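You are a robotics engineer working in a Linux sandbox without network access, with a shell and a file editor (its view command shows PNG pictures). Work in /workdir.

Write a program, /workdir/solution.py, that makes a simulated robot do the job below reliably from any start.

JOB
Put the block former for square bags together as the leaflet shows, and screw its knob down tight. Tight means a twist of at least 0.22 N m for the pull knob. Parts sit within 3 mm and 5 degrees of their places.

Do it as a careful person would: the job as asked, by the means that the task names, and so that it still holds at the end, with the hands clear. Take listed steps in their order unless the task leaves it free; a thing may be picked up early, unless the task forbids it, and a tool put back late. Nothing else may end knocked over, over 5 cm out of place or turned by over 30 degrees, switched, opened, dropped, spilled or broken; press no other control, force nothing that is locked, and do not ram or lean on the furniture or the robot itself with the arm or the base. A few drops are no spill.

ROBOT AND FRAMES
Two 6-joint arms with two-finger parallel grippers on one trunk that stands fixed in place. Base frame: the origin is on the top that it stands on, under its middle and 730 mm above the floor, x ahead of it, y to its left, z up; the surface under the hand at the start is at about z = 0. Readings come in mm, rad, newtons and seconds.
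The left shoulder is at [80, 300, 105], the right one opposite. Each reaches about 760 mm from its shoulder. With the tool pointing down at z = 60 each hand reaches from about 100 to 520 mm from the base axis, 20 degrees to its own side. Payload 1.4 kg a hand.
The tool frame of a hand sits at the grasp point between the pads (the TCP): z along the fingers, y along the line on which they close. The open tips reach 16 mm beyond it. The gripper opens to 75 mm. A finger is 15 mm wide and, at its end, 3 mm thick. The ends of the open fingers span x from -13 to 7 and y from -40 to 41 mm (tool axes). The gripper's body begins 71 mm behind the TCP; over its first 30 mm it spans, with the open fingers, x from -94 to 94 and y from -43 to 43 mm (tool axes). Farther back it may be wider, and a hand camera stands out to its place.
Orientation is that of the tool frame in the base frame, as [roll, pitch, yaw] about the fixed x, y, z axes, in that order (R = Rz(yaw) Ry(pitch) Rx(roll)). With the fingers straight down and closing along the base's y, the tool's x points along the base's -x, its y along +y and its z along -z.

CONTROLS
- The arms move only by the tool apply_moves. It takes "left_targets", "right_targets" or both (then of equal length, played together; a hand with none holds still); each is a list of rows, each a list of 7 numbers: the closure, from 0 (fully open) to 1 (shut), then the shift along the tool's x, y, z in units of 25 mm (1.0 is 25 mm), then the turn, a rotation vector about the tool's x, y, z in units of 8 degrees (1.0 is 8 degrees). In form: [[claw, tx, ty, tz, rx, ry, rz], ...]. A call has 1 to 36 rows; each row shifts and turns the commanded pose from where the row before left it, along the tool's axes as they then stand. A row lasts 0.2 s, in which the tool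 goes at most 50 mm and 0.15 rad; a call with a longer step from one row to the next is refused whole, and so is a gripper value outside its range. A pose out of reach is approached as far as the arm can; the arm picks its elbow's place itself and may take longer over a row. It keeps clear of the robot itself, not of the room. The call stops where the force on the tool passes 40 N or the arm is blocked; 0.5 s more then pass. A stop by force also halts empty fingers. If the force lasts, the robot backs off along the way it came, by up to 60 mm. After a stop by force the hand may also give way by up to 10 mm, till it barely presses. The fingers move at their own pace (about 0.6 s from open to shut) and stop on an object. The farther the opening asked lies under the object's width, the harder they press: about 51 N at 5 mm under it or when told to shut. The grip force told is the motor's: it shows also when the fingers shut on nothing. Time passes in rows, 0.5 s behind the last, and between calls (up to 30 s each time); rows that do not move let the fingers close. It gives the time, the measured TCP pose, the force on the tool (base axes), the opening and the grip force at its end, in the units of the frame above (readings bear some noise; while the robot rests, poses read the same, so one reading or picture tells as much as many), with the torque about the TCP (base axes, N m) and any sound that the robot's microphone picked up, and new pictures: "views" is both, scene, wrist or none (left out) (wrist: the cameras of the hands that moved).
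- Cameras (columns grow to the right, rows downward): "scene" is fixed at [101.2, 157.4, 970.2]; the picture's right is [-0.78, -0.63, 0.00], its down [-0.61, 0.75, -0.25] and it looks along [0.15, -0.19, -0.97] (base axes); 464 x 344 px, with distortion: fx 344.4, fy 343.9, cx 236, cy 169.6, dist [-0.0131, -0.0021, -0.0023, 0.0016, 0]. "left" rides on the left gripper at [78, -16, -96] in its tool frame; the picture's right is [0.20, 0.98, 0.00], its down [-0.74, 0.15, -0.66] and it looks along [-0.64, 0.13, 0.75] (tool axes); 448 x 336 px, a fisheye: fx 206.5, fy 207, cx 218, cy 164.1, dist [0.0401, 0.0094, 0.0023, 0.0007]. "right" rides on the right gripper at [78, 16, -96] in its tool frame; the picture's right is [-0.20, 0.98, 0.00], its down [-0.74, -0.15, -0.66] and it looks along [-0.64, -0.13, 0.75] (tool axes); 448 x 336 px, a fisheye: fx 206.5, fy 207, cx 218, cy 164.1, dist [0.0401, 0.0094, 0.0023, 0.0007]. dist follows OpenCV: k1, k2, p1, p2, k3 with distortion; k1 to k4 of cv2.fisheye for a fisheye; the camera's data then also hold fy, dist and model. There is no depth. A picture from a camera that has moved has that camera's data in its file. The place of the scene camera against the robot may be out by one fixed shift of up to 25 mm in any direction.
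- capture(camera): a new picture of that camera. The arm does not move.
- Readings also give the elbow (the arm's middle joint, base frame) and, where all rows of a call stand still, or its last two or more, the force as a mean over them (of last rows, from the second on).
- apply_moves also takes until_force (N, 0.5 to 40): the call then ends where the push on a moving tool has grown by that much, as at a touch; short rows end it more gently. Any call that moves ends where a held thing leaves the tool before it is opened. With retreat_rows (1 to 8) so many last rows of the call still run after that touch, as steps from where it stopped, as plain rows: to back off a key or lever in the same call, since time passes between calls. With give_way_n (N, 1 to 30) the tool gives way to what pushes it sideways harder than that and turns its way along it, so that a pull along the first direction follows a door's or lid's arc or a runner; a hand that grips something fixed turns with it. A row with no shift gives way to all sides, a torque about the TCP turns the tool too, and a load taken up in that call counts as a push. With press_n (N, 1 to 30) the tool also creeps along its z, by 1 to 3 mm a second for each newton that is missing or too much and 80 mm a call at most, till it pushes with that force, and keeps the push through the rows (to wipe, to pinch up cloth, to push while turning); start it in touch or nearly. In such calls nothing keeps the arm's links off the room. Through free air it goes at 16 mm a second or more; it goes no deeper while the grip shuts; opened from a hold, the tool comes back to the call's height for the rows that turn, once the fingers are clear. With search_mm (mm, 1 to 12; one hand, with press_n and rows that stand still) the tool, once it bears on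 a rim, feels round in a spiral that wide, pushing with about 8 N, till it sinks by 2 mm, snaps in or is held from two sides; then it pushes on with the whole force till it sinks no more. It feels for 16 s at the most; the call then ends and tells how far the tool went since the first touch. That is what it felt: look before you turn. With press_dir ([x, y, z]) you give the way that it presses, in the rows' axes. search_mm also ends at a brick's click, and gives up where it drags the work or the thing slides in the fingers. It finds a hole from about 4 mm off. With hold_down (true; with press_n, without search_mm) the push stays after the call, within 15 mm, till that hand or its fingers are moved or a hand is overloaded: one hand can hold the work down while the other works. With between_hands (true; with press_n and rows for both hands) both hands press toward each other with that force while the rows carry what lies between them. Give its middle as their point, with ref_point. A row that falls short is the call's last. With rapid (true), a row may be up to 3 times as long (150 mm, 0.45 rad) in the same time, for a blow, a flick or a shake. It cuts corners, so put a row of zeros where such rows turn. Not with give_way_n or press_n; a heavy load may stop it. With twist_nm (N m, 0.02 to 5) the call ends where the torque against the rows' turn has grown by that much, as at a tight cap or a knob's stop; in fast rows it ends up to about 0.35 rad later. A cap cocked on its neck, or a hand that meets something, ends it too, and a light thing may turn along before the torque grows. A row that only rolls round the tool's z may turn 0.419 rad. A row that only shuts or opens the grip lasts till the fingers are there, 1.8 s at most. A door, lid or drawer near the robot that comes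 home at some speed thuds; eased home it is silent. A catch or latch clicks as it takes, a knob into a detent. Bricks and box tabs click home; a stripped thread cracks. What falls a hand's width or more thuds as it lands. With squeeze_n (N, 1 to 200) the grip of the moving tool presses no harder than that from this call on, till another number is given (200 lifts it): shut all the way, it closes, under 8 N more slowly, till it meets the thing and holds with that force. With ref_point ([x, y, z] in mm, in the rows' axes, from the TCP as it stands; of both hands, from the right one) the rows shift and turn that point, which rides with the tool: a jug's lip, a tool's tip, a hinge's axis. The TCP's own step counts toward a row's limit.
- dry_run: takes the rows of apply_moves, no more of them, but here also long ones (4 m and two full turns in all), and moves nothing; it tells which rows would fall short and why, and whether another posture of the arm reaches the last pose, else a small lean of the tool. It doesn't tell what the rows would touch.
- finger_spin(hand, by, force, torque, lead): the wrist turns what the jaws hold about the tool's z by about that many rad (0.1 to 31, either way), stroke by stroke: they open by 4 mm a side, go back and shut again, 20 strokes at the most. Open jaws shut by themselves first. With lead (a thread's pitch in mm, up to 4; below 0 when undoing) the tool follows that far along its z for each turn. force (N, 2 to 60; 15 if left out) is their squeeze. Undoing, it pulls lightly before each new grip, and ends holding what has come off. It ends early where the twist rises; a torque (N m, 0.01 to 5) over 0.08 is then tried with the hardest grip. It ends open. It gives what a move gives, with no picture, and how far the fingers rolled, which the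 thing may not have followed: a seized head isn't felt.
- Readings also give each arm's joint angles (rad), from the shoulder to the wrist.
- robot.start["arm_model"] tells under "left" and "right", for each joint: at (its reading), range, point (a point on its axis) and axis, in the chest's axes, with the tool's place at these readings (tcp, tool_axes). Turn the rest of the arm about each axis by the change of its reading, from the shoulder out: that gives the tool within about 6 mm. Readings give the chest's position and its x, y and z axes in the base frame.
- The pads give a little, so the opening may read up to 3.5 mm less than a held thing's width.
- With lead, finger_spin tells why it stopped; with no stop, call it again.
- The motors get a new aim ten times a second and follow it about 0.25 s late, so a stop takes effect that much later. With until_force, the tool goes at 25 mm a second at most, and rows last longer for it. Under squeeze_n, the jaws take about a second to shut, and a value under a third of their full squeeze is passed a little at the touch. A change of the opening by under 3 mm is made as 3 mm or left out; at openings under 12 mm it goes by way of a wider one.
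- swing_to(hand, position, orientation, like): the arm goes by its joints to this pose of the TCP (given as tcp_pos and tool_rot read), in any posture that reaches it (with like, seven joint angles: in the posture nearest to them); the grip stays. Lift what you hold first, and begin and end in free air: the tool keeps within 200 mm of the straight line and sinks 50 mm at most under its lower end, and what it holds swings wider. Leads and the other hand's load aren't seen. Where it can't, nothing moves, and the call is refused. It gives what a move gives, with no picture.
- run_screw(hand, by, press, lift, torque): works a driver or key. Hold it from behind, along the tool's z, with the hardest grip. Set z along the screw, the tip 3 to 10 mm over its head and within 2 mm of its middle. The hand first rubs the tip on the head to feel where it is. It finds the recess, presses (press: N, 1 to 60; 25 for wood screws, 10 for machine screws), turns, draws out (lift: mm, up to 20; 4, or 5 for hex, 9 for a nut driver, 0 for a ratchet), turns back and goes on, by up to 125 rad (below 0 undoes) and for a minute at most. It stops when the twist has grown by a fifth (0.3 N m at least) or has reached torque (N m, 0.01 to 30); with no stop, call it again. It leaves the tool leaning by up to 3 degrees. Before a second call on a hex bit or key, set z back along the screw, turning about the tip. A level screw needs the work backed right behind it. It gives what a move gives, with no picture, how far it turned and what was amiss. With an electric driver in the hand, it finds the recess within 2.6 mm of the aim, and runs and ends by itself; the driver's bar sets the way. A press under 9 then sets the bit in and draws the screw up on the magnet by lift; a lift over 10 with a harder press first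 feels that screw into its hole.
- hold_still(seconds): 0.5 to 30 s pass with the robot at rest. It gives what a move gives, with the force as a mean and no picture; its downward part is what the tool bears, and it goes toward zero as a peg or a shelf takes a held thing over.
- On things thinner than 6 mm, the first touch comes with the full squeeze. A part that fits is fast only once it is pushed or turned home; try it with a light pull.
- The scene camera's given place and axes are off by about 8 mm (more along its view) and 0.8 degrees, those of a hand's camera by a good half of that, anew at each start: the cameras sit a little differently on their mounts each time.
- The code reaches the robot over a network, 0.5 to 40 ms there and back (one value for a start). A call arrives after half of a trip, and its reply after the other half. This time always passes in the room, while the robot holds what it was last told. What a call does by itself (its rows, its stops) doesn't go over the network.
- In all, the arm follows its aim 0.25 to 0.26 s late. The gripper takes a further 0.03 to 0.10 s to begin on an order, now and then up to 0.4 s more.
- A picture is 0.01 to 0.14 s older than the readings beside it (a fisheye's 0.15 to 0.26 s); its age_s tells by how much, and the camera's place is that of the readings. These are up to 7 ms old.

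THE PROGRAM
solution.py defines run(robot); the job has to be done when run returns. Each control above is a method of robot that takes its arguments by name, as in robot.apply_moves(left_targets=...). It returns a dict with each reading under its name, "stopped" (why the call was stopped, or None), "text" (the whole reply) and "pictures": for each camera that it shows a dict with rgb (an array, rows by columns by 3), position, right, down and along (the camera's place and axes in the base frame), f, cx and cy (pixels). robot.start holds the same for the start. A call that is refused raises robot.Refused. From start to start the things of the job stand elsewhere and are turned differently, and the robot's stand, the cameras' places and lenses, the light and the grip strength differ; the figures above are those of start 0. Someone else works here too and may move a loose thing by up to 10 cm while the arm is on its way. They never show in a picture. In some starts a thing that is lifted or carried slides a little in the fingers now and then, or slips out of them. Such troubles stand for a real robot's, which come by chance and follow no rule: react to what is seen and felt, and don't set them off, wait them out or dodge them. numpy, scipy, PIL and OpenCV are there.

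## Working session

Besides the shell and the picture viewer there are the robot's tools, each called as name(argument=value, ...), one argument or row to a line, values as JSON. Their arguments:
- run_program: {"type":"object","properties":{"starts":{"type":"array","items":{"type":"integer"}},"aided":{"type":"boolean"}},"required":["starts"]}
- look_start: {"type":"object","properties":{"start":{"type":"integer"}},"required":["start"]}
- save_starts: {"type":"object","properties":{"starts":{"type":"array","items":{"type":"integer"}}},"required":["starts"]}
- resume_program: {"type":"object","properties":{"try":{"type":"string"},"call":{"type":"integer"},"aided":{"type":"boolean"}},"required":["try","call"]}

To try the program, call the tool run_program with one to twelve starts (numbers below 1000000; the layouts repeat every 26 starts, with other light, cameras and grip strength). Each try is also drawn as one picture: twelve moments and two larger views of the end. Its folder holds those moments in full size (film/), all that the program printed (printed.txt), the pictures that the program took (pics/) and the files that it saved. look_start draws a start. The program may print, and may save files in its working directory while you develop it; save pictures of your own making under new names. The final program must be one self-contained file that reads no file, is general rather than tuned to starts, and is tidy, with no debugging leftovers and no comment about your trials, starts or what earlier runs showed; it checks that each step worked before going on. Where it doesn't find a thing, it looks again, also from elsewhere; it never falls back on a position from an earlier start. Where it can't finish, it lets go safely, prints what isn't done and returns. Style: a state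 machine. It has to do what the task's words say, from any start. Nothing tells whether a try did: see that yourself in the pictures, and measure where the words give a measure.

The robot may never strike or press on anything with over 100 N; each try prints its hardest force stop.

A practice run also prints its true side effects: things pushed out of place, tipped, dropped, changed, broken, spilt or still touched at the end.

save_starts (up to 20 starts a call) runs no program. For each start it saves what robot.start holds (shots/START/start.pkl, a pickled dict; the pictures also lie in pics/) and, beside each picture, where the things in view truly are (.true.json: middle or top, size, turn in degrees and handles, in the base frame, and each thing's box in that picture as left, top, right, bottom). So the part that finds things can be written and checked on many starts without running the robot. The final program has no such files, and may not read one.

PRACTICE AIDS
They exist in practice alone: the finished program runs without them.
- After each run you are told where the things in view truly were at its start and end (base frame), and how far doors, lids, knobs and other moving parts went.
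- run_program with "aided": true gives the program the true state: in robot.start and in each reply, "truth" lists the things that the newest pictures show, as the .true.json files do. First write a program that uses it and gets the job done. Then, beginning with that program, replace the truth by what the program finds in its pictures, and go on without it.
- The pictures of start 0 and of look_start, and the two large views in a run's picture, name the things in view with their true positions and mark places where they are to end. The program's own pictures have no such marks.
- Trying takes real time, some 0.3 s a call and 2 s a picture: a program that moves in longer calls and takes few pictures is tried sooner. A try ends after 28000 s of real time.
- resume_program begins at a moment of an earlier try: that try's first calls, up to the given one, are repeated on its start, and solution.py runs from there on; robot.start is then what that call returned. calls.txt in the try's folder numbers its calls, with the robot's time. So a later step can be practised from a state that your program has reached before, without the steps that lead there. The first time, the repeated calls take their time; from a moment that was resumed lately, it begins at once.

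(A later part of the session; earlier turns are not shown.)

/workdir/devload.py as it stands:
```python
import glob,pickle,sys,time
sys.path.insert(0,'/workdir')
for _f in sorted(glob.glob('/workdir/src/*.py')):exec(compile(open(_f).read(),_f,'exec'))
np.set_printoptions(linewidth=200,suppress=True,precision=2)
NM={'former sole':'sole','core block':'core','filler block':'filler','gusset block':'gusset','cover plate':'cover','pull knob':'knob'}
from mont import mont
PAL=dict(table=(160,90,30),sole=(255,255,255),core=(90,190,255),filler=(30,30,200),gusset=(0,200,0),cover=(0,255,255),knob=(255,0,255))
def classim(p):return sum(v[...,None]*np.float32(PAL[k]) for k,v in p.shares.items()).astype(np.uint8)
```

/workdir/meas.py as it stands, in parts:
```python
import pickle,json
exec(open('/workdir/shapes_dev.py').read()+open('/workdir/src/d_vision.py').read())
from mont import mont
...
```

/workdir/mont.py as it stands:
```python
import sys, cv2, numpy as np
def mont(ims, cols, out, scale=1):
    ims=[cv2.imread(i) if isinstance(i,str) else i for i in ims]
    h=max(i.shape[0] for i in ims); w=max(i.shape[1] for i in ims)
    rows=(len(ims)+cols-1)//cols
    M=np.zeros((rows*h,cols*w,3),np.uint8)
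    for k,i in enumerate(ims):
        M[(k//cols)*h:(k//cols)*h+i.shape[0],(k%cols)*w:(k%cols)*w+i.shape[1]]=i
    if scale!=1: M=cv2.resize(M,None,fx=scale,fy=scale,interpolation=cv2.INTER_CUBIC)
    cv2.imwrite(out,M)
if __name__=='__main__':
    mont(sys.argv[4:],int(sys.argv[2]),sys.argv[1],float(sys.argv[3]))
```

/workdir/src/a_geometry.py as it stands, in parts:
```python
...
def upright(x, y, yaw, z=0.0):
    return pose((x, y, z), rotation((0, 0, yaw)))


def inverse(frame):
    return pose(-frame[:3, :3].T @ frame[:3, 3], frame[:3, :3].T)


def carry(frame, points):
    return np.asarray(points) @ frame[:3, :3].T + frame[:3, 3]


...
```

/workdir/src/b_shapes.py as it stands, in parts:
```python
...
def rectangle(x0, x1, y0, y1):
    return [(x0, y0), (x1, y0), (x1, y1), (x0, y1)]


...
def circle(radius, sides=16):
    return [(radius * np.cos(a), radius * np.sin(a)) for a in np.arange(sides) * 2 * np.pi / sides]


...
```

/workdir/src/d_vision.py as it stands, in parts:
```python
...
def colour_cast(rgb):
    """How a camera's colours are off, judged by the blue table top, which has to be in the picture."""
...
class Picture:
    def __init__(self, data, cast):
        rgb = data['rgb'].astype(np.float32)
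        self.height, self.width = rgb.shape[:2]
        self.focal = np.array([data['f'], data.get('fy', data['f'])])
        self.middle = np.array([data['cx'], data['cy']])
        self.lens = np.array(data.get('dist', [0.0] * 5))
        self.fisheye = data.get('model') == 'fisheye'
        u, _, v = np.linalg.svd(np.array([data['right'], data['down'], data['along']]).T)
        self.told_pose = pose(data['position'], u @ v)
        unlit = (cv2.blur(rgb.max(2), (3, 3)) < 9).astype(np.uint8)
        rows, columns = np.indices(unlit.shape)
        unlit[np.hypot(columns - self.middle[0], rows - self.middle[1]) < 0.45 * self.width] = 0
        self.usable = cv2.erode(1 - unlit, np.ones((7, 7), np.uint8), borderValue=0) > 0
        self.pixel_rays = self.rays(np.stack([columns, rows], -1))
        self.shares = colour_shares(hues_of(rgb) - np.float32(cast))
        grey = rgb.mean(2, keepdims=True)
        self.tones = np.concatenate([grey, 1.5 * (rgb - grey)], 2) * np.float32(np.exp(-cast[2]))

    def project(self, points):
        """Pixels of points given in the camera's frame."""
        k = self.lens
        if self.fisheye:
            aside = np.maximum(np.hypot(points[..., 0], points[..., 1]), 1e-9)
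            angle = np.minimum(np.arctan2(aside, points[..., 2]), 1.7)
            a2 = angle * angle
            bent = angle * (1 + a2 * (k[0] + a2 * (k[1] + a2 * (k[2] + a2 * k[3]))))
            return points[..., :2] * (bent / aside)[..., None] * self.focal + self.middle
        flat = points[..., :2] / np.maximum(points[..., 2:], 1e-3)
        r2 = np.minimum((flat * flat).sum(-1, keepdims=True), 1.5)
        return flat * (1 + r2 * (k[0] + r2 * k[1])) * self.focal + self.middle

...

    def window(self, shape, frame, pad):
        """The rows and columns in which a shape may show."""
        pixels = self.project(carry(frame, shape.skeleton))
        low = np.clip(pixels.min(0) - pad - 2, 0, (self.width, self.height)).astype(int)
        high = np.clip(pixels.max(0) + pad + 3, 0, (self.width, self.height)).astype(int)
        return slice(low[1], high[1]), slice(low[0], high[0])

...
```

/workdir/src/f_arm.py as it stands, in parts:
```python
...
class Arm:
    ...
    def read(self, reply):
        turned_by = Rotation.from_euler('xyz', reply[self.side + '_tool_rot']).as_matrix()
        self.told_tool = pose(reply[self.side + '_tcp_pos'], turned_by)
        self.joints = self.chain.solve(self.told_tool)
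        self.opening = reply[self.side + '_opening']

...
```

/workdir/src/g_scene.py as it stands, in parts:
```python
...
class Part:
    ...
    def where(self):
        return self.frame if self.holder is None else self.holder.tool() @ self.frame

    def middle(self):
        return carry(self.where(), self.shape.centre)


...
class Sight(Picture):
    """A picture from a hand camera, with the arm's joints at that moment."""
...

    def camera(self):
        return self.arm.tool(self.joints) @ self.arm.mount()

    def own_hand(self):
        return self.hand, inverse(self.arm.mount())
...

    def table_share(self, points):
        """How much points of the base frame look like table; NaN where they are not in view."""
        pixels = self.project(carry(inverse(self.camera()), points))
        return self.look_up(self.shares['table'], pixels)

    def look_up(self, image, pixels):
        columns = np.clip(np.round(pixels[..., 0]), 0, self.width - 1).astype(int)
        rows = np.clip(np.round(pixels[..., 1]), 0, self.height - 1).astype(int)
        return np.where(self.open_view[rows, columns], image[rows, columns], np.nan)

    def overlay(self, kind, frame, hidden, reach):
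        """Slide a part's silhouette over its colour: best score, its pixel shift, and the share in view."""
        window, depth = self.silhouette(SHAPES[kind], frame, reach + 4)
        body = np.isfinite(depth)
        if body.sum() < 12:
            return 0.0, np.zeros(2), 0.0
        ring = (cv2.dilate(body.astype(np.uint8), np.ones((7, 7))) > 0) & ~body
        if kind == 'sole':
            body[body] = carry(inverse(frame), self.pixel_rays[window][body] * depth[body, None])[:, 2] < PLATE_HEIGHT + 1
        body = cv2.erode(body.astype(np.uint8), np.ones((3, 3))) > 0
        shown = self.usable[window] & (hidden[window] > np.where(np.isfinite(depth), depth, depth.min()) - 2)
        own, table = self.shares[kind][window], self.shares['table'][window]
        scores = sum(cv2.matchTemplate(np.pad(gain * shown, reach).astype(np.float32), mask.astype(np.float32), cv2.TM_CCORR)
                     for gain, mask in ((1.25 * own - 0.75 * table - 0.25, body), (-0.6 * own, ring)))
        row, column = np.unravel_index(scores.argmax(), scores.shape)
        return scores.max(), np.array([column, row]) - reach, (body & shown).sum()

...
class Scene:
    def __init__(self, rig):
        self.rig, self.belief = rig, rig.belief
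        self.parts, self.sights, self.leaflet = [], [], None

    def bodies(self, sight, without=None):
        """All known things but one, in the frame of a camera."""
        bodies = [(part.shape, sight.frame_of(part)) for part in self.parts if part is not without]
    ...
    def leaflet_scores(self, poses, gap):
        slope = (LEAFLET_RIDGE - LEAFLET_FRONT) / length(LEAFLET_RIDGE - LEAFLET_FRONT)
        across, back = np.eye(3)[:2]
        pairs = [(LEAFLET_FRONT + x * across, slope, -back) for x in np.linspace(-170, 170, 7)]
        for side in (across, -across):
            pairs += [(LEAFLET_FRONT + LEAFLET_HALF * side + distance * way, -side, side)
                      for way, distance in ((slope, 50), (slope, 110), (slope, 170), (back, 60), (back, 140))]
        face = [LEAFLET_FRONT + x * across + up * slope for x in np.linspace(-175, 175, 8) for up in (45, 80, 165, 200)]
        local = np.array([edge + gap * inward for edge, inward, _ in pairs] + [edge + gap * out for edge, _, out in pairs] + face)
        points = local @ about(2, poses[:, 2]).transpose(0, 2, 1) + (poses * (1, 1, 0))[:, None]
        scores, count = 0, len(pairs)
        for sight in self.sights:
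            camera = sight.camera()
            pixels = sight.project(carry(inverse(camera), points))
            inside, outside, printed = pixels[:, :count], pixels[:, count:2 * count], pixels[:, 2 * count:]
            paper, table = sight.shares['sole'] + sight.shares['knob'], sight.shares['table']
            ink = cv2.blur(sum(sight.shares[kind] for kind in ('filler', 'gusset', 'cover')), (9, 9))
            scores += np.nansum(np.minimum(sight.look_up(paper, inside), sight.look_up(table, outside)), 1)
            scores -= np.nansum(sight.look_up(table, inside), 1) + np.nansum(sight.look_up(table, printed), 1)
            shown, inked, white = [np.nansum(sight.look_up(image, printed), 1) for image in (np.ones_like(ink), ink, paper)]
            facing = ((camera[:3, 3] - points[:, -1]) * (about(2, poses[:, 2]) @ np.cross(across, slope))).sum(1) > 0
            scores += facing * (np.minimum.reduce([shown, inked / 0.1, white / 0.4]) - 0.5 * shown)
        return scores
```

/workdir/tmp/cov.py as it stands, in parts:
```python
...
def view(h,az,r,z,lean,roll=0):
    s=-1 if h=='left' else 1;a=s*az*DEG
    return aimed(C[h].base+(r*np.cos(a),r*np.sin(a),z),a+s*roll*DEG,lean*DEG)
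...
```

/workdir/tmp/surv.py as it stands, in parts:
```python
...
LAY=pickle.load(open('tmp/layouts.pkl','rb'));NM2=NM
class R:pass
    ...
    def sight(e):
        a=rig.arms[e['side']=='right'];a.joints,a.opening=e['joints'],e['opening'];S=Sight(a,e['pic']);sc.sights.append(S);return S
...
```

```bash
cd /workdir && python - <<'EOF'
s=open('/workdir/src/g_scene.py').read()
a=s.index("    def table_share");b=s.index("    def overlay")
s=s[:a]+s[b:]
s=s.replace("self.parts, self.sights, self.leaflet = [], [], None\n","""self.parts, self.sights, self.leaflet = [], [], None
        overview = rig.robot.start['pictures']['scene']
        self.overview = Picture(overview, colour_cast(overview['rgb']))
""").replace("        for sight in self.sights:\n            camera = sight.camera()\n            pixels","        for sight in [self.overview] + self.sights:\n            camera = sight.camera()\n            pixels")
open('/workdir/src/g_scene.py','w').write(s)
s=open('/workdir/src/d_vision.py').read()
s=s.replace("        self.usable = cv2.erode(","        self.usable = self.open_view = cv2.erode(")
s=s.replace("unlit[np.hypot(columns - self.middle[0], rows - self.middle[1]) < 0.45 * self.width] = 0","unlit[np.hypot(columns - self.middle[0], rows - self.middle[1]) < 0.45 * self.width] = 0\n        unlit *= self.fisheye")
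s=s.replace('''    def project(self''','''    def camera(self):
        return self.told_pose

    def project(self''').replace('''    def window(self''','''    def look_up(self, image, pixels):
        """The values of an image at pixels; NaN outside the open view."""
        columns = np.clip(np.round(pixels[..., 0]), 0, self.width - 1).astype(int)
        rows = np.clip(np.round(pixels[..., 1]), 0, self.height - 1).astype(int)
        return np.where(self.open_view[rows, columns], image[rows, columns], np.nan)

    def window(self''')
open('/workdir/src/d_vision.py','w').write(s)
EOF
cat > tmp/ldbg.py <<'EOF'
exec(open('/workdir/tmp/surv.py').read().split("if __name__")[0])
ims=[]
for d in sorted(glob.glob('runs/01[12]_start*')):
    s=int(d.split('start')[-1]);D=pickle.load(open(d+'/log.pkl','rb'));r=R();r.start=D['start'];rig=Rig(r);sc=Scene(rig)
    for a in rig.arms:sc.sights.append(Sight(a,r.start['pictures'][a.side]))
    for e in D['log']:
        if e['tag'][2]>300:a=rig.arms[e['side']=='right'];a.joints,a.opening=e['joints'],e['opening'];sc.sights.append(Sight(a,e['pic']))
    L=[t for t in LAY[s] if t['name']=='leaflet'][0];t=np.array([*L['centre'][:2],L['yaw']*DEG])
    poses=np.stack(np.meshgrid(np.arange(200,900,35),np.arange(-700,700,35),np.arange(-np.pi,np.pi,12*DEG)),-1).reshape(-1,3)
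    S=np.concatenate([sc.leaflet_scores(b,35) for b in np.array_split(poses,40)]);near=np.linalg.norm(poses[:,:2]-t[:2],axis=1)<150
    a,b=poses[near][S[near].argmax()],poses[~near][S[~near].argmax()];A=sc.sights;per=[]
    sc.sights=[];o=sc.leaflet_scores(np.array([a,b]),35);per=[o]
    for x in A:sc.sights=[x];per.append(sc.leaflet_scores(np.array([a,b]),35)-o)
    per=np.array(per).round().astype(int);print(s,((a-t)*[1,1,57.3]).round(),per.sum(0),(b*[1,1,57.3]).round(),per.T.tolist())
    if s in(10,25):
        for x in[sc.overview]+[A[i] for i in(1,5,6,7)]:
            im=classim(x)
            for p,c in((a,(0,0,0)),(b,(0,128,255))):
                for px in x.project(carry(inverse(x.camera())@upright(*p),LEAFLET.skeleton)):cv2.circle(im,tuple(int(v) for v in np.clip(px,-999,999)),5,c,-1)
            ims.append(im)
mont(ims,5,'tmp/a.png',.65)
EOF
OMP_NUM_THREADS=1 python tmp/ldbg.py
```

```text
0 [-6. 37. -7.] [124  97] [ 725. -210.  -36.] [[22, 8, 10, 0, 25, 22, 1, 18, 18], [11, 1, 5, 0, 20, 21, -1, 20, 20]]
10 [ 18. -19.   2.] [82 67] [865. 560. -24.] [[24, 0, 6, 0, -4, 23, 5, 13, 15], [1, 0, 3, 11, 14, 8, 0, 15, 15]]
25 [  1. -16.  -3.] [97 98] [865. 420. -24.] [[22, 0, 14, 0, 1, 17, 9, 17, 17], [0, 0, 5, 19, 19, 19, 0, 17, 19]]
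12 [46. 31. -1.] [144  88] [ 760.  105. -144.] [[21, 7, 19, 7, 22, 21, 0, 22, 25], [-1, 2, 16, 4, 18, 17, 0, 16, 16]]
14 [33. -4.  2.] [106  85] [ 620. -315.  -48.] [[20, 3, 3, 0, 15, 24, 6, 18, 17], [10, 0, 3, 0, 16, 15, 11, 17, 13]]
16 [-12.  -8.   1.] [114  99] [ 760. -210. -168.] [[21, 6, 6, 0, 18, 18, 1, 22, 22], [15, 7, 0, 0, 16, 16, 13, 16, 16]]
17 [22. -1. -5.] [128  60] [ 760. -105. -168.] [[18, 8, 20, 0, 21, 20, 0, 18, 23], [5, 1, 0, 0, 16, 10, 0, 13, 15]]
19 [ 33.  14. -12.] [74 59] [ 725.  175. -108.] [[20, 6, -6, 7, 20, 20, 0, -5, 12], [17, 2, -8, 6, 14, 14, 0, 6, 8]]
20 [95. 25. 10.] [110 101] [ 725.   35. -132.] [[3, 8, 5, 10, 19, 18, 0, 22, 25], [6, 4, 16, -2, 21, 17, 0, 20, 19]]
21 [-2. 23.  5.] [127  97] [ 725. -175.  -36.] [[25, 1, 9, 0, 23, 20, 2, 21, 26], [13, 1, 4, 0, 19, 18, 1, 20, 21]]
24 [61.  9.  4.] [95 66] [865.  35.  -0.] [[13, 2, 8, 0, 11, 16, 0, 18, 27], [18, 3, 7, 0, 2, 0, 2, 16, 18]]
4 [  3. -12.   7.] [139  82] [795.  35. -24.] [[24, 18, 9, 0, 20, 21, 0, 22, 25], [9, 6, 8, 0, 12, 15, -1, 16, 17]]
5 [ 12. -20.  -3.] [118  60] [690. -35. -96.] [[20, 6, 17, 0, 19, 26, 0, 11, 19], [13, -1, 7, 3, 22, 20, -3, 4, -5]]
7 [-16.   9.   4.] [140  95] [ 725. -140.  -36.] [[21, 9, 8, 0, 24, 26, 2, 25, 25], [19, 1, 5, 0, 18, 20, -5, 21, 16]]
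8 [-26.  29.   7.] [144  93] [ 725. -175.  -48.] [[22, 8, 10, 0, 25, 25, 2, 26, 26], [14, 1, 6, 0, 19, 13, 6, 16, 18]]
```

View /workdir/tmp/a.png

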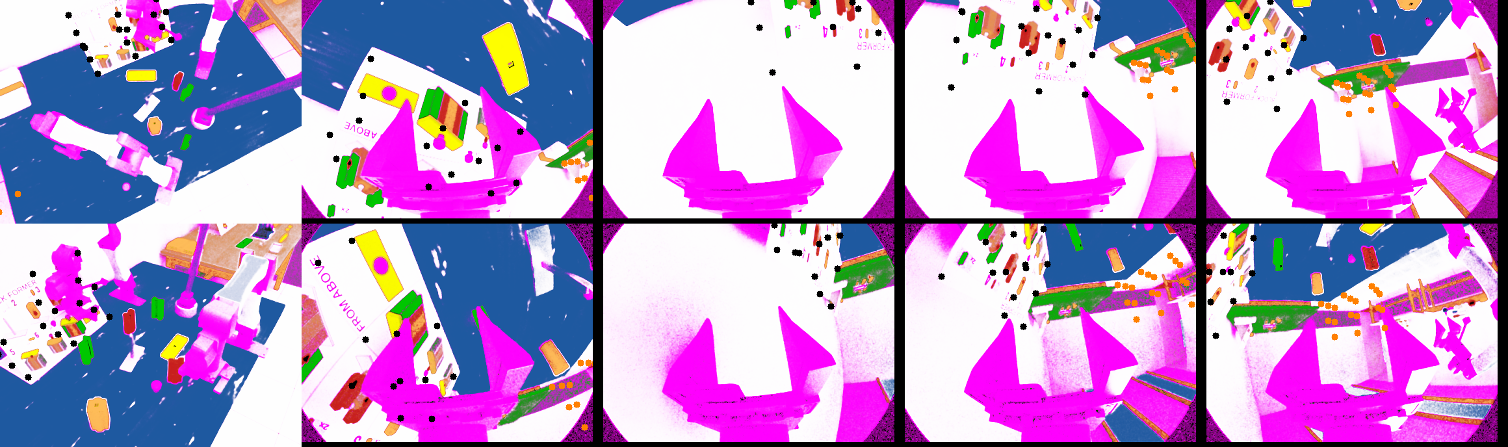

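```bash
cd /workdir && cat > tmp/lrect.py <<'EOF'
exec(open('/workdir/tmp/surv.py').read().split("if __name__")[0])
ims=[]
for d,i in(('012_start7',11),('012_start16',2)):
    s=int(d.split('start')[-1]);D=pickle.load(open(f'runs/{d}/log.pkl','rb'));e=D['log'][i];p=Picture(e['pic'],colour_cast(D['start']['pictures'][e['side']]['rgb']))
    L=[t for t in LAY[s] if t['name']=='leaflet'][0];slope=(LEAFLET_RIDGE-LEAFLET_FRONT)/297
    X,U=np.meshgrid(np.arange(-250,250.),np.arange(330,-30.,-1));P=LEAFLET_FRONT+X[...,None]*(1,0,0)+U[...,None]*slope
    px=p.project(carry(inverse(p.told_pose)@upright(*L['centre'][:2],L['yaw']*DEG),P)).astype(np.float32)
    im=cv2.remap(np.ascontiguousarray(e['pic']['rgb'][...,::-1]),px[...,0],px[...,1],cv2.INTER_CUBIC);cv2.rectangle(im,(40,33),(460,330),(0,0,255));ims.append(im)
mont(ims,2,'tmp/a.png',1)
EOF
OMP_NUM_THREADS=1 python tmp/lrect.py
```

```text
(no output)
```

```bash
cd /workdir && ls -la . src tmp | head -120 && wc -l src/*.py && cat devload.py && cat solution.py
```

```text
.:
total 88
drwxr-xr-x  9 agent agent 4096 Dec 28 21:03 .
drwxr-xr-x 22 root  root  4096 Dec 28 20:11 ..
drwxr-xr-x  2 agent agent 4096 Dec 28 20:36 __pycache__
-rw-r--r--  1 agent agent 1285 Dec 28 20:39 cam.py
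-rw-r--r--  1 agent agent 3463 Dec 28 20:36 dev.py
-rw-r--r--  1 agent agent  605 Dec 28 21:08 devload.py
-rw-r--r--  1 agent agent 1898 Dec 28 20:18 kin.py
-rw-r--r--  1 agent agent 2252 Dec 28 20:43 kinfit.py
-rw-r--r--  1 agent agent 1795 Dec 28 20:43 kinfit2.py
-rw-r--r--  1 agent agent 2774 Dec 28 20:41 meas.py
-rw-r--r--  1 agent agent 2177 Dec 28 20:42 meas2.py
-rw-r--r--  1 agent agent  589 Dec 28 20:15 mont.py
drwxr-xr-x  2 agent agent 4096 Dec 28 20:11 pics
drwxr-xr-x 25 agent agent 4096 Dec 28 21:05 runs
-rw-r--r--  1 agent agent 2543 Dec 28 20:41 shapes_dev.py
drwxr-xr-x 42 agent agent 4096 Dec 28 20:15 shots
-rw-r--r--  1 agent agent 1964 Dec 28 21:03 solution.py
drwxr-xr-x  2 agent agent 4096 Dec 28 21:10 src
drwxr-xr-x  3 agent agent 4096 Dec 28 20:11 start0
-rw-r--r--  1 agent agent  822 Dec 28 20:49 t_kin.py
drwxr-xr-x  2 agent agent 4096 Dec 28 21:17 tmp
-rw-r--r--  1 agent agent 1871 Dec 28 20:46 tri.py

src:
total 76
drwxr-xr-x 2 agent agent  4096 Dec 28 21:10 .
drwxr-xr-x 9 agent agent  4096 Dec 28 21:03 ..
-rw-r--r-- 1 agent agent  2312 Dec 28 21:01 a_geometry.py
-rw-r--r-- 1 agent agent  8944 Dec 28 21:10 b_shapes.py
-rw-r--r-- 1 agent agent  5185 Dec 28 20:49 c_kinematics.py
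-rw-r--r-- 1 agent agent 12748 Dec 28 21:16 d_vision.py
-rw-r--r-- 1 agent agent  1487 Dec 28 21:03 e_belief.py
-rw-r--r-- 1 agent agent  6609 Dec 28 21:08 f_arm.py
-rw-r--r-- 1 agent agent 16291 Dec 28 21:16 g_scene.py

tmp:
total 35768
drwxr-xr-x 2 agent agent     4096 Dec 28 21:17 .
drwxr-xr-x 9 agent agent     4096 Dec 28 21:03 ..
-rw-r--r-- 1 agent agent   485985 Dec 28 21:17 a.png
-rw-r--r-- 1 agent agent  1476445 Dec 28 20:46 b.png
-rw-r--r-- 1 agent agent      622 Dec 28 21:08 cls.py
-rw-r--r-- 1 agent agent   539428 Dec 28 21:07 col.pkl
-rw-r--r-- 1 agent agent     2282 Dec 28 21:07 col.py
-rw-r--r-- 1 agent agent     2064 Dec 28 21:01 cov.py
-rw-r--r-- 1 agent agent    15592 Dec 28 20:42 dims.pkl
-rw-r--r-- 1 agent agent      426 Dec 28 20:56 fing.py
-rw-r--r-- 1 agent agent     4685 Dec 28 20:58 finger.pkl
-rw-r--r-- 1 agent agent     3548 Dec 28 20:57 fingfit.py
-rw-r--r-- 1 agent agent     3505 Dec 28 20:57 fingfit2.py
-rw-r--r-- 1 agent agent 23303388 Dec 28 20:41 fits.pkl
-rw-r--r-- 1 agent agent      405 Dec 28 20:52 fr.py
-rw-r--r-- 1 agent agent      606 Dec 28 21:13 kdbg.py
-rw-r--r-- 1 agent agent      628 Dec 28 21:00 kn.py
-rw-r--r-- 1 agent agent     1191 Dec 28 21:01 kn2.py
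-rw-r--r-- 1 agent agent   157852 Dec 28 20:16 lay.png
-rw-r--r-- 1 agent agent     1243 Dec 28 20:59 lay.py
-rw-r--r-- 1 agent agent    39296 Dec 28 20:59 layouts.pkl
-rw-r--r-- 1 agent agent     1568 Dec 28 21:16 ldbg.py
-rw-r--r-- 1 agent agent      795 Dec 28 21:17 lrect.py
-rw-r--r-- 1 agent agent  2973931 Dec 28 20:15 m0.png
-rw-r--r-- 1 agent agent  2989600 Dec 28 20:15 m1.png
-rw-r--r-- 1 agent agent  3060023 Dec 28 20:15 m2.png
-rw-r--r-- 1 agent agent  1487861 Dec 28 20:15 s0.png
-rw-r--r-- 1 agent agent     1945 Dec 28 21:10 surv.py
   83 src/a_geometry.py
  187 src/b_shapes.py
   95 src/c_kinematics.py
  226 src/d_vision.py
   33 src/e_belief.py
  139 src/f_arm.py
  288 src/g_scene.py
 1051 total
import glob,pickle,sys,time
sys.path.insert(0,'/workdir')
for _f in sorted(glob.glob('/workdir/src/*.py')):exec(compile(open(_f).read(),_f,'exec'))
np.set_printoptions(linewidth=200,suppress=True,precision=2)
NM={'former sole':'sole','core block':'core','filler block':'filler','gusset block':'gusset','cover plate':'cover','pull knob':'knob'}
from mont import mont
PAL=dict(table=(160,90,30),sole=(255,255,255),core=(90,190,255),filler=(30,30,200),gusset=(0,200,0),cover=(0,255,255),knob=(255,0,255))
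def classim(p):return sum(v[...,None]*np.float32(PAL[k]) for k,v in p.shares.items()).astype(np.uint8)
exec(open('/workdir/devload.py').read())
def run(robot):
    rig=Rig(robot);log=[];LAY=pickle.load(open('/workdir/tmp/layouts.pkl','rb'))
    import os;s=int(os.getcwd().split('start')[-1]);L=[t for t in LAY[s%26] if t['name']=='leaflet'][0];K=inverse(upright(*L['centre'][:2],L['yaw']*DEG))
    def safe(a,q):
        c,r=a.balls(np.linspace(a.joints,q,12),75);c=carry(K,c)
        return (np.maximum.reduce([np.abs(c[...,0])-210,c[...,1]-96,c[...,2]-265,-(c[...,1]+96)*.892+c[...,2]*.452])-r).min()>22
    def view(a,az,r,z,lean,roll=0):
        h=a.inward*az*DEG;return a.solve(aimed(a.chain.base+(r*np.cos(h),r*np.sin(h),z),h+a.inward*roll*DEG,lean*DEG))
    def snap(a,tag):
        r=a.send([a.row()],views='wrist');log.append(dict(tag=tag,side=a.side,joints=a.joints,opening=a.opening,pic=r['pictures'][a.side],other=[b.joints for b in rig.arms if b is not a][0]))
    try:
        for a in rig.arms:
            p=a.tool()[:3,3];h=np.arctan2(*(p-a.chain.base)[1::-1]);T=a.tool();path=[]
            for z in np.linspace(p[2]+15,335,9):
                for lean in np.arange(0,60,1.5):
                    q=a.solve(pose((p[0],p[1],z),rotation(lean*DEG*np.array([np.sin(h),-np.cos(h),0]))@T[:3,:3]))
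                    if a.chain.slack(q)>.06:break
                path.append(q)
            a.follow(path+[view(a,-35,230,335,42)])
        for a in rig.arms:
            for v in((-35,230,335,42),(5,230,335,42),(45,230,335,42)):a.follow([view(a,*v)]);snap(a,v)
            for v in((35,230,280,30),(60,190,190,10,30),(10,200,205,14),(-10,230,280,30),(-35,200,205,14),(-20,200,190,15,80)):
                q=view(a,*v)
                if safe(a,q):a.follow([q]);snap(a,v)
                else:print('skip',a.side,v)
            q=view(a,-35,230,335,42)
            if not safe(a,q):a.follow([view(a,v[0],170,335,42)])
            a.follow([q])
    finally:
        pickle.dump(dict(start={k:v for k,v in robot.start.items()},log=log),open('log.pkl','wb'))
```

```bash
cd /workdir && cat src/a_geometry.py src/b_shapes.py src/c_kinematics.py
```

```text
import functools
import itertools

import cv2
import numpy as np
from scipy.optimize import least_squares
from scipy.spatial import ConvexHull
from scipy.spatial.transform import Rotation

# ----------------------------------------------------------------------------
# Rigid poses, as 4 x 4 matrices in mm
# ----------------------------------------------------------------------------
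DEG = np.pi / 180
UP = np.array([0.0, 0.0, 1.0])


def rotation(vector):
    angle = np.sqrt(vector[0] ** 2 + vector[1] ** 2 + vector[2] ** 2)
    if angle < 1e-12:
        return np.eye(3)
    x, y, z = np.asarray(vector) / angle
    cross = np.array([[0, -z, y], [z, 0, -x], [-y, x, 0]])
    return np.eye(3) + np.sin(angle) * cross + (1 - np.cos(angle)) * cross @ cross


def rotation_vector(matrix):
    axis = 0.5 * np.array([matrix[2, 1] - matrix[1, 2], matrix[0, 2] - matrix[2, 0],
                           matrix[1, 0] - matrix[0, 1]])
    sine, cosine = np.sqrt(axis @ axis), 0.5 * (np.trace(matrix) - 1)
    if cosine < -0.99:
        return Rotation.from_matrix(matrix).as_rotvec()
    return axis if sine < 1e-9 else axis * np.arctan2(sine, cosine) / sine


def pose(position=(0, 0, 0), matrix=None):
    result = np.eye(4)
    result[:3, 3] = position
    if matrix is not None:
        result[:3, :3] = matrix
    return result


def shift(x=0.0, y=0.0, z=0.0):
    return pose((x, y, z))


def turn(x=0.0, y=0.0, z=0.0):
    return pose(matrix=rotation((x, y, z)))


def upright(x, y, yaw, z=0.0):
    return pose((x, y, z), rotation((0, 0, yaw)))


def inverse(frame):
    return pose(-frame[:3, :3].T @ frame[:3, 3], frame[:3, :3].T)


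def carry(frame, points):
    return np.asarray(points) @ frame[:3, :3].T + frame[:3, 3]


def nudge(step):
    """The pose of a small step: three shifts, then a rotation vector."""
    return pose(step[:3], rotation(step[3:]))


def step_between(first, second):
    """The step, in the axes of the first pose, that leads to the second."""
    relative = inverse(first) @ second
    return np.r_[relative[:3, 3], rotation_vector(relative[:3, :3])]


def yaw_of(frame):
    return np.arctan2(frame[1, 0], frame[0, 0])


def wrap(angle, period=2 * np.pi):
    return (angle + period / 2) % period - period / 2


def length(vector):
    return float(np.linalg.norm(vector))
# ----------------------------------------------------------------------------
# Shapes: convex pieces to hide things behind, and edges to match in pictures
# ----------------------------------------------------------------------------
class Shape:
    def __init__(self, pieces, edges=(), spacing=3.0, outline_only=False):
        self.outline_only = outline_only
        self.corners = [np.asarray(piece, float) for piece in pieces]
        self.planes = [np.unique(ConvexHull(c).equations.round(5), axis=0) for c in self.corners]
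        every = np.vstack(self.corners)
        self.low, self.high = every.min(0), every.max(0)
        hull = every[ConvexHull(every).vertices]
        self.skeleton = np.unique(((hull[:, None] + hull[None]) / 2).reshape(-1, 3), axis=0) if len(hull) < 30 else hull
        self.centre = (self.low + self.high) / 2
        self.radius = length(self.high - self.low) / 2
        self.edges = np.asarray(edges, float).reshape(-1, 2, 3)
        points, along, owner = [], [], []
        for index, (start, end) in enumerate(self.edges):
            size = length(end - start)
            count = max(1, round(size / spacing))
            for fraction in (np.arange(count) + 0.5) / count:
                points.append(start + fraction * (end - start))
                along.append((end - start) / size)
                owner.append(index)
        self.points, self.along, self.owner = np.array(points), np.array(along), np.array(owner)

    def entry(self, eye, rays, grow=0.0):
        """Where each ray from the eye enters the shape, in ray lengths (inf: never)."""
        nearest = np.full(len(rays), np.inf)
        for planes in self.planes:
            gap = planes[:, :3] @ eye + planes[:, 3] - grow
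            rate = (planes[:, :3] / -(gap[:, None] + 1e-9)) @ rays.T
            facing = gap > 0
            enter = rate[facing].min(0, initial=1e9)
            hit = (enter > 0) & (enter > rate[~facing].max(0, initial=0))
            nearest[hit] = np.minimum(nearest[hit], 1 / enter[hit])
        return nearest


def at_height(outline, z):
    return [(x, y, z) for x, y in outline]


def prism(outline, bottom, top):
    return at_height(outline, bottom) + at_height(outline, top)


def loop(points, closed=True):
    return list(zip(points, points[1:] + points[:1] if closed else points[1:]))


def risers(outline, bottom, top):
    return list(zip(at_height(outline, bottom), at_height(outline, top)))


def rectangle(x0, x1, y0, y1):
    return [(x0, y0), (x1, y0), (x1, y1), (x0, y1)]


def square(half):
    return rectangle(-half, half, -half, half)


def circle(radius, sides=16):
    return [(radius * np.cos(a), radius * np.sin(a)) for a in np.arange(sides) * 2 * np.pi / sides]


def mirrored(outline):
    return [(x, -y) for x, y in outline]


def prism_edges(outline, bottom, top):
    return loop(at_height(outline, bottom)) + loop(at_height(outline, top)) + risers(outline, bottom, top)


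def pierced_slab(half_x, half_y, half_hole, bottom, top):
    """The pieces of a slab with a square hole through its middle."""
    return [prism(outline, bottom, top) for outline in (
        rectangle(-half_x, -half_hole, -half_y, half_y), rectangle(half_hole, half_x, -half_y, half_y),
        rectangle(-half_x, half_x, -half_y, -half_hole), rectangle(-half_x, half_x, half_hole, half_y))]


def turned(profile, sides):
    """Pieces and edges of a many-sided body, from (radius, height) pairs."""
    rings = [at_height(circle(radius, sides), z) for radius, z in profile]
    edges = [edge for ring in rings for edge in loop(ring)]
    return [sum(rings, [])], edges + [edge for low, high in zip(rings, rings[1:]) for edge in zip(low, high)]


# ----------------------------------------------------------------------------
# The parts of the block former: z up from the foot, x along the row of blocks
# ----------------------------------------------------------------------------
BLOCK_HEIGHT, HALF_WIDTH, HALF_LENGTH = 100.0, 25.0, 69.6
PLATE_HEIGHT, COVER_HEIGHT, STUD_TOP = 3.0, 12.0, 125.0


def tongue(face, side):
    """The piece and the edges of a dovetail tongue with a tapered top."""
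    def outline(neck, wide, depth):
        return [(face, -neck), (face + side * depth, -wide), (face + side * depth, wide), (face, neck)]
    full = outline(7.0, 10.6, 8.0)
    rings = [at_height(full, 0), at_height(full, 94), at_height(outline(5.1, 8.6, 6.1), BLOCK_HEIGHT)]
    edges = [edge for ring in rings for edge in loop(ring, False)]
    return sum(rings, []), edges + list(zip(rings[0], rings[1])) + list(zip(rings[1], rings[2]))


def cheeks(face):
    """Half the outline of a grooved face, from its corner inward, and the pieces beside the groove."""
    half = [(face, HALF_WIDTH), (face, 7.8), (face + 8.5, 11.3)]
    cheek = half + [(face + 8.5, HALF_WIDTH)]
    return half, [prism(outline, 0, BLOCK_HEIGHT) for outline in (cheek, mirrored(cheek))]


def core_shape():
    (front, front_edges), (back, back_edges) = tongue(19, 1), tongue(-19, -1)
    edges = front_edges + back_edges + risers(rectangle(-19, 19, -HALF_WIDTH, HALF_WIDTH), 0, BLOCK_HEIGHT)
    for z, neck in ((0, 7.0), (BLOCK_HEIGHT, 5.1)):
        side = [(19, neck), (19, HALF_WIDTH), (-19, HALF_WIDTH), (-19, neck)]
        edges += loop(at_height(side, z), False) + loop(at_height(mirrored(side), z), False)
        edges += loop(at_height(square(6.6), z))
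    return Shape(pierced_slab(19, HALF_WIDTH, 6.6, 0, BLOCK_HEIGHT) + [front, back], edges)


def filler_shape():
    (nose, edges), (groove, pieces) = tongue(8, 1), cheeks(-16)
    for z, neck in ((0, 7.0), (BLOCK_HEIGHT, 5.1)):
        half = [(8, neck), (8, HALF_WIDTH)] + groove
        edges += loop(at_height(half + mirrored(half)[::-1], z), False)
    edges += risers(half[1:] + mirrored(half[1:]), 0, BLOCK_HEIGHT)
    return Shape(pieces + [nose, prism(rectangle(-7.5, 8, -HALF_WIDTH, HALF_WIDTH), 0, BLOCK_HEIGHT)], edges)


def gusset_shape():
    groove, pieces = cheeks(-13)
    half = [(13, 19), (13, HALF_WIDTH)] + groove
    wing = [(-4.5, 0), (4, 0), (13, 19), (13, HALF_WIDTH), (-4.5, HALF_WIDTH)]
    pieces += [prism(outline, 0, BLOCK_HEIGHT) for outline in (wing, mirrored(wing))]
    return Shape(pieces, prism_edges([(4, 0)] + half + mirrored(half)[::-1], 0, BLOCK_HEIGHT))


def cover_shape():
    edges = prism_edges(rectangle(-HALF_LENGTH, HALF_LENGTH, -HALF_WIDTH, HALF_WIDTH), 0, COVER_HEIGHT)
    edges += loop(at_height(square(6.7), 0)) + loop(at_height(square(6.7), COVER_HEIGHT))
    return Shape(pierced_slab(HALF_LENGTH, HALF_WIDTH, 6.7, 0, COVER_HEIGHT), edges)


def sole_shape():
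    plate = rectangle(-HALF_LENGTH, HALF_LENGTH, -HALF_WIDTH, HALF_WIDTH)
    tip = at_height(square(3.8), 115.7)
    pieces = [prism(plate, 0, PLATE_HEIGHT), prism(square(6), PLATE_HEIGHT, 112.7) + tip,
              prism(circle(4, 8), 115.7, STUD_TOP)]
    return Shape(pieces, prism_edges(plate, 0, PLATE_HEIGHT) + prism_edges(square(6), PLATE_HEIGHT, 112.7))


def knob_shape():
    neck, neck_edges = turned([(11, 0), (11, 13)], 16)
    head, head_edges = turned([(11, 13), (19, 18), (19, 30.5), (15.3, 35)], 12)
    return Shape(neck + head, neck_edges + head_edges, outline_only=True)


# ----------------------------------------------------------------------------
# The hand, in the tool frame
# ----------------------------------------------------------------------------
FULL_OPENING = 75.0
FINGER_FRONT = [(5.8, 2.8, 15.7), (6.2, 5.1, 1.5), (7.1, 7.1, -13.5), (8.3, 14.2, -33.5), (9, 24, -56), (9, 24, -65)]
FINGER_BACK = [(-5.8, 0.7, 16.4), (-19.1, 0.7, 1.2), (-29, 0.7, -13.5), (-41, 0.7, -33.5), (-60, 0.7, -56),
               (-88, 0.7, -65)]


@functools.lru_cache(maxsize=None)
def hand_shape(opening):
    """The fingers and their carriage; the edges are the outline of the fingers' ends."""
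    pieces, edges = [prism(rectangle(-94, 10, -52, 52), -92, -65)], []
    for side in (1, -1):
        front, back = [[(x, side * (y + opening / 2), z) for x, y, z in line] for line in (FINGER_FRONT, FINGER_BACK)]
        inner = [(x - 1.2, b[1], z + 0.7) for (x, _, z), b in zip(front, back)]
        pieces += [front[a:b] + back[a:b] + inner[a:b] for a, b in ((0, 2), (1, 3), (2, 4), (3, 6))]
        edges += loop(front[3::-1] + inner[:1] + back[:3], False)
    return Shape(pieces, edges, spacing=2.0)


SHAPES = {'sole': sole_shape(), 'core': core_shape(), 'filler': filler_shape(), 'gusset': gusset_shape(),
          'cover': cover_shape(), 'knob': knob_shape()}
SYMMETRY = {'sole': np.pi, 'core': np.pi, 'filler': 2 * np.pi, 'gusset': 2 * np.pi, 'cover': np.pi, 'knob': np.pi / 6}
# The leaflet is a tent whose printed face looks toward its -y
LEAFLET_FRONT, LEAFLET_RIDGE, LEAFLET_HALF = np.array([0, -96.0, 0]), np.array([0, 38.0, 265]), 210.0
LEAFLET = Shape([[np.add(point, (x, 0, 0)) for x in (-LEAFLET_HALF, LEAFLET_HALF)
                  for point in (LEAFLET_FRONT, LEAFLET_RIDGE, -LEAFLET_FRONT)]])
# ----------------------------------------------------------------------------
# Kinematics of one arm, as its motors read it; every function takes batches
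# ----------------------------------------------------------------------------
MOVING_JOINTS = [0, 1, 3, 4, 5, 6]
FINGERS_DOWN = np.diag([-1.0, 1.0, -1.0])


def about(axis, angles):
    angles = np.asarray(angles, float)
    result = np.zeros(angles.shape + (3, 3))
    a, b = (axis + 1) % 3, (axis + 2) % 3
    result[..., axis, axis] = 1
    result[..., a, a] = result[..., b, b] = np.cos(angles)
    result[..., b, a] = np.sin(angles)
    result[..., a, b] = -np.sin(angles)
    return result


def aimed(position, heading, lean):
    """A tool pose with level jaws, whose fingers lean from straight down toward the heading."""
    return pose(position, about(2, heading) @ about(1, -lean) @ FINGERS_DOWN)


class Chain:
    """Base turn, three parallel hinges, a side swing and a roll, measured from the arm model."""

    def __init__(self, model, chest):
        at = np.array(model['at'])[MOVING_JOINTS]
        points = np.array(model['point'])[MOVING_JOINTS] + chest
        axes = np.array(model['axis'])[MOVING_JOINTS]
        self.limits = np.array(model['range'])[MOVING_JOINTS]
        self.sign = -np.sign(axes[0, 2])
        self.base = points[0] * (1, 1, 0)
        wrist = points[5] + axes[5] * ((points[4] - points[5]) @ axes[5])
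        heading = about(2, -self.sign * at[0])
        spots = [self.base, points[1], points[2], points[3], wrist]
        hinges = np.r_[0, np.cumsum(at[1:4])]
        self.links = np.array([(heading @ about(1, hinge)).T @ (end - start) * (1, 0, 1)
                               for hinge, start, end in zip(hinges, spots, spots[1:])])
        self.reach = np.zeros(3)
        self.reach = self.forward(at)[:3, :3].T @ (np.array(model['tcp']) + chest - wrist)

    def frames(self, joints):
        """Places of shoulder, elbow, wrist hinge and wrist centre; axes of the swung link and the tool."""
        joints = np.asarray(joints, float)
        heading = about(2, -self.sign * joints[..., 0])
        hinges = np.cumsum(joints[..., 1:4], -1)
        spots = [self.base + heading @ self.links[0]]
        for index in range(3):
            spots.append(spots[-1] + (heading @ about(1, hinges[..., index])) @ self.links[index + 1])
        swung = heading @ about(1, hinges[..., 2] - np.pi) @ about(0, self.sign * (joints[..., 4] - np.pi / 2))
        return spots, swung, swung @ about(2, self.sign * joints[..., 5]) @ FINGERS_DOWN

    def forward(self, joints):
        spots, _, tool = self.frames(joints)
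        result = np.zeros(tool.shape[:-2] + (4, 4))
        result[..., :3, :3], result[..., :3, 3], result[..., 3, 3] = tool, spots[3] + tool @ self.reach, 1
        return result

    def solve(self, tools):
        """Joint angles for tool poses, whatever the joints' limits; NaN where out of reach."""
        tools = np.asarray(tools, float)
        wrist = tools[..., :3, 3] - tools[..., :3, :3] @ self.reach - self.base
        heading = np.arctan2(wrist[..., 1], wrist[..., 0])
        rest = about(2, -heading) @ tools[..., :3, :3] @ FINGERS_DOWN
        swing = np.arcsin(np.clip(-rest[..., 1, 2], -1, 1))
        last = np.arctan2(rest[..., 0, 2], rest[..., 2, 2]) + np.pi
        roll = np.arctan2(rest[..., 1, 0], rest[..., 1, 1])
        hinge = (about(2, -heading) @ wrist[..., None])[..., 0] - about(1, last) @ self.links[3] - self.links[0]
        span = np.hypot(hinge[..., 0], hinge[..., 2])
        upper, fore = np.linalg.norm(self.links[1:3], axis=1)
        slants = np.arctan2(self.links[1:3, 0], self.links[1:3, 2])
        with np.errstate(invalid='ignore'):
            bend = np.arccos((span ** 2 - upper ** 2 - fore ** 2) / (2 * upper * fore))
        first = (np.arctan2(hinge[..., 0], hinge[..., 2]) - slants[0]
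                 - np.arctan2(fore * np.sin(bend), upper + fore * np.cos(bend)))
        second = bend + slants[0] - slants[1]
        return np.stack([-self.sign * heading, first, second, wrap(last - first - second),
                         np.pi / 2 + self.sign * swing, self.sign * roll], -1)

    def slack(self, joints):
        """How far, in rad, the nearest joint is from an end of its range."""
        room = np.minimum(joints - self.limits[:, 0], self.limits[:, 1] - joints).min(-1)
        return np.where(np.isnan(room), -1.0, room)

    def gravity(self, joints):
        """Rough torques of the arm's own weight about its joints, in N m."""
        (shoulder, elbow, hinge, wrist), swung, tool = self.frames(joints)
        lumps = [(1.2, (shoulder + elbow) / 2), (1.0, (elbow + hinge) / 2), (0.85, wrist),
                 (0.7, wrist + tool @ (9.0, 0.0, 70.0))]
        across = about(2, -self.sign * np.asarray(joints)[..., 0])[..., 1]
        axes = [(shoulder, across, 0), (elbow, across, 1), (hinge, across, 2), (wrist, self.sign * swung[..., 0], 3)]
        torques = [sum((np.cross(centre - point, -9.81e-3 * mass * UP) * axis).sum(-1) for mass, centre in lumps[first:])
                   for point, axis, first in axes]
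        return np.stack([0 * torques[0]] + torques + [0 * torques[0]], -1)
```

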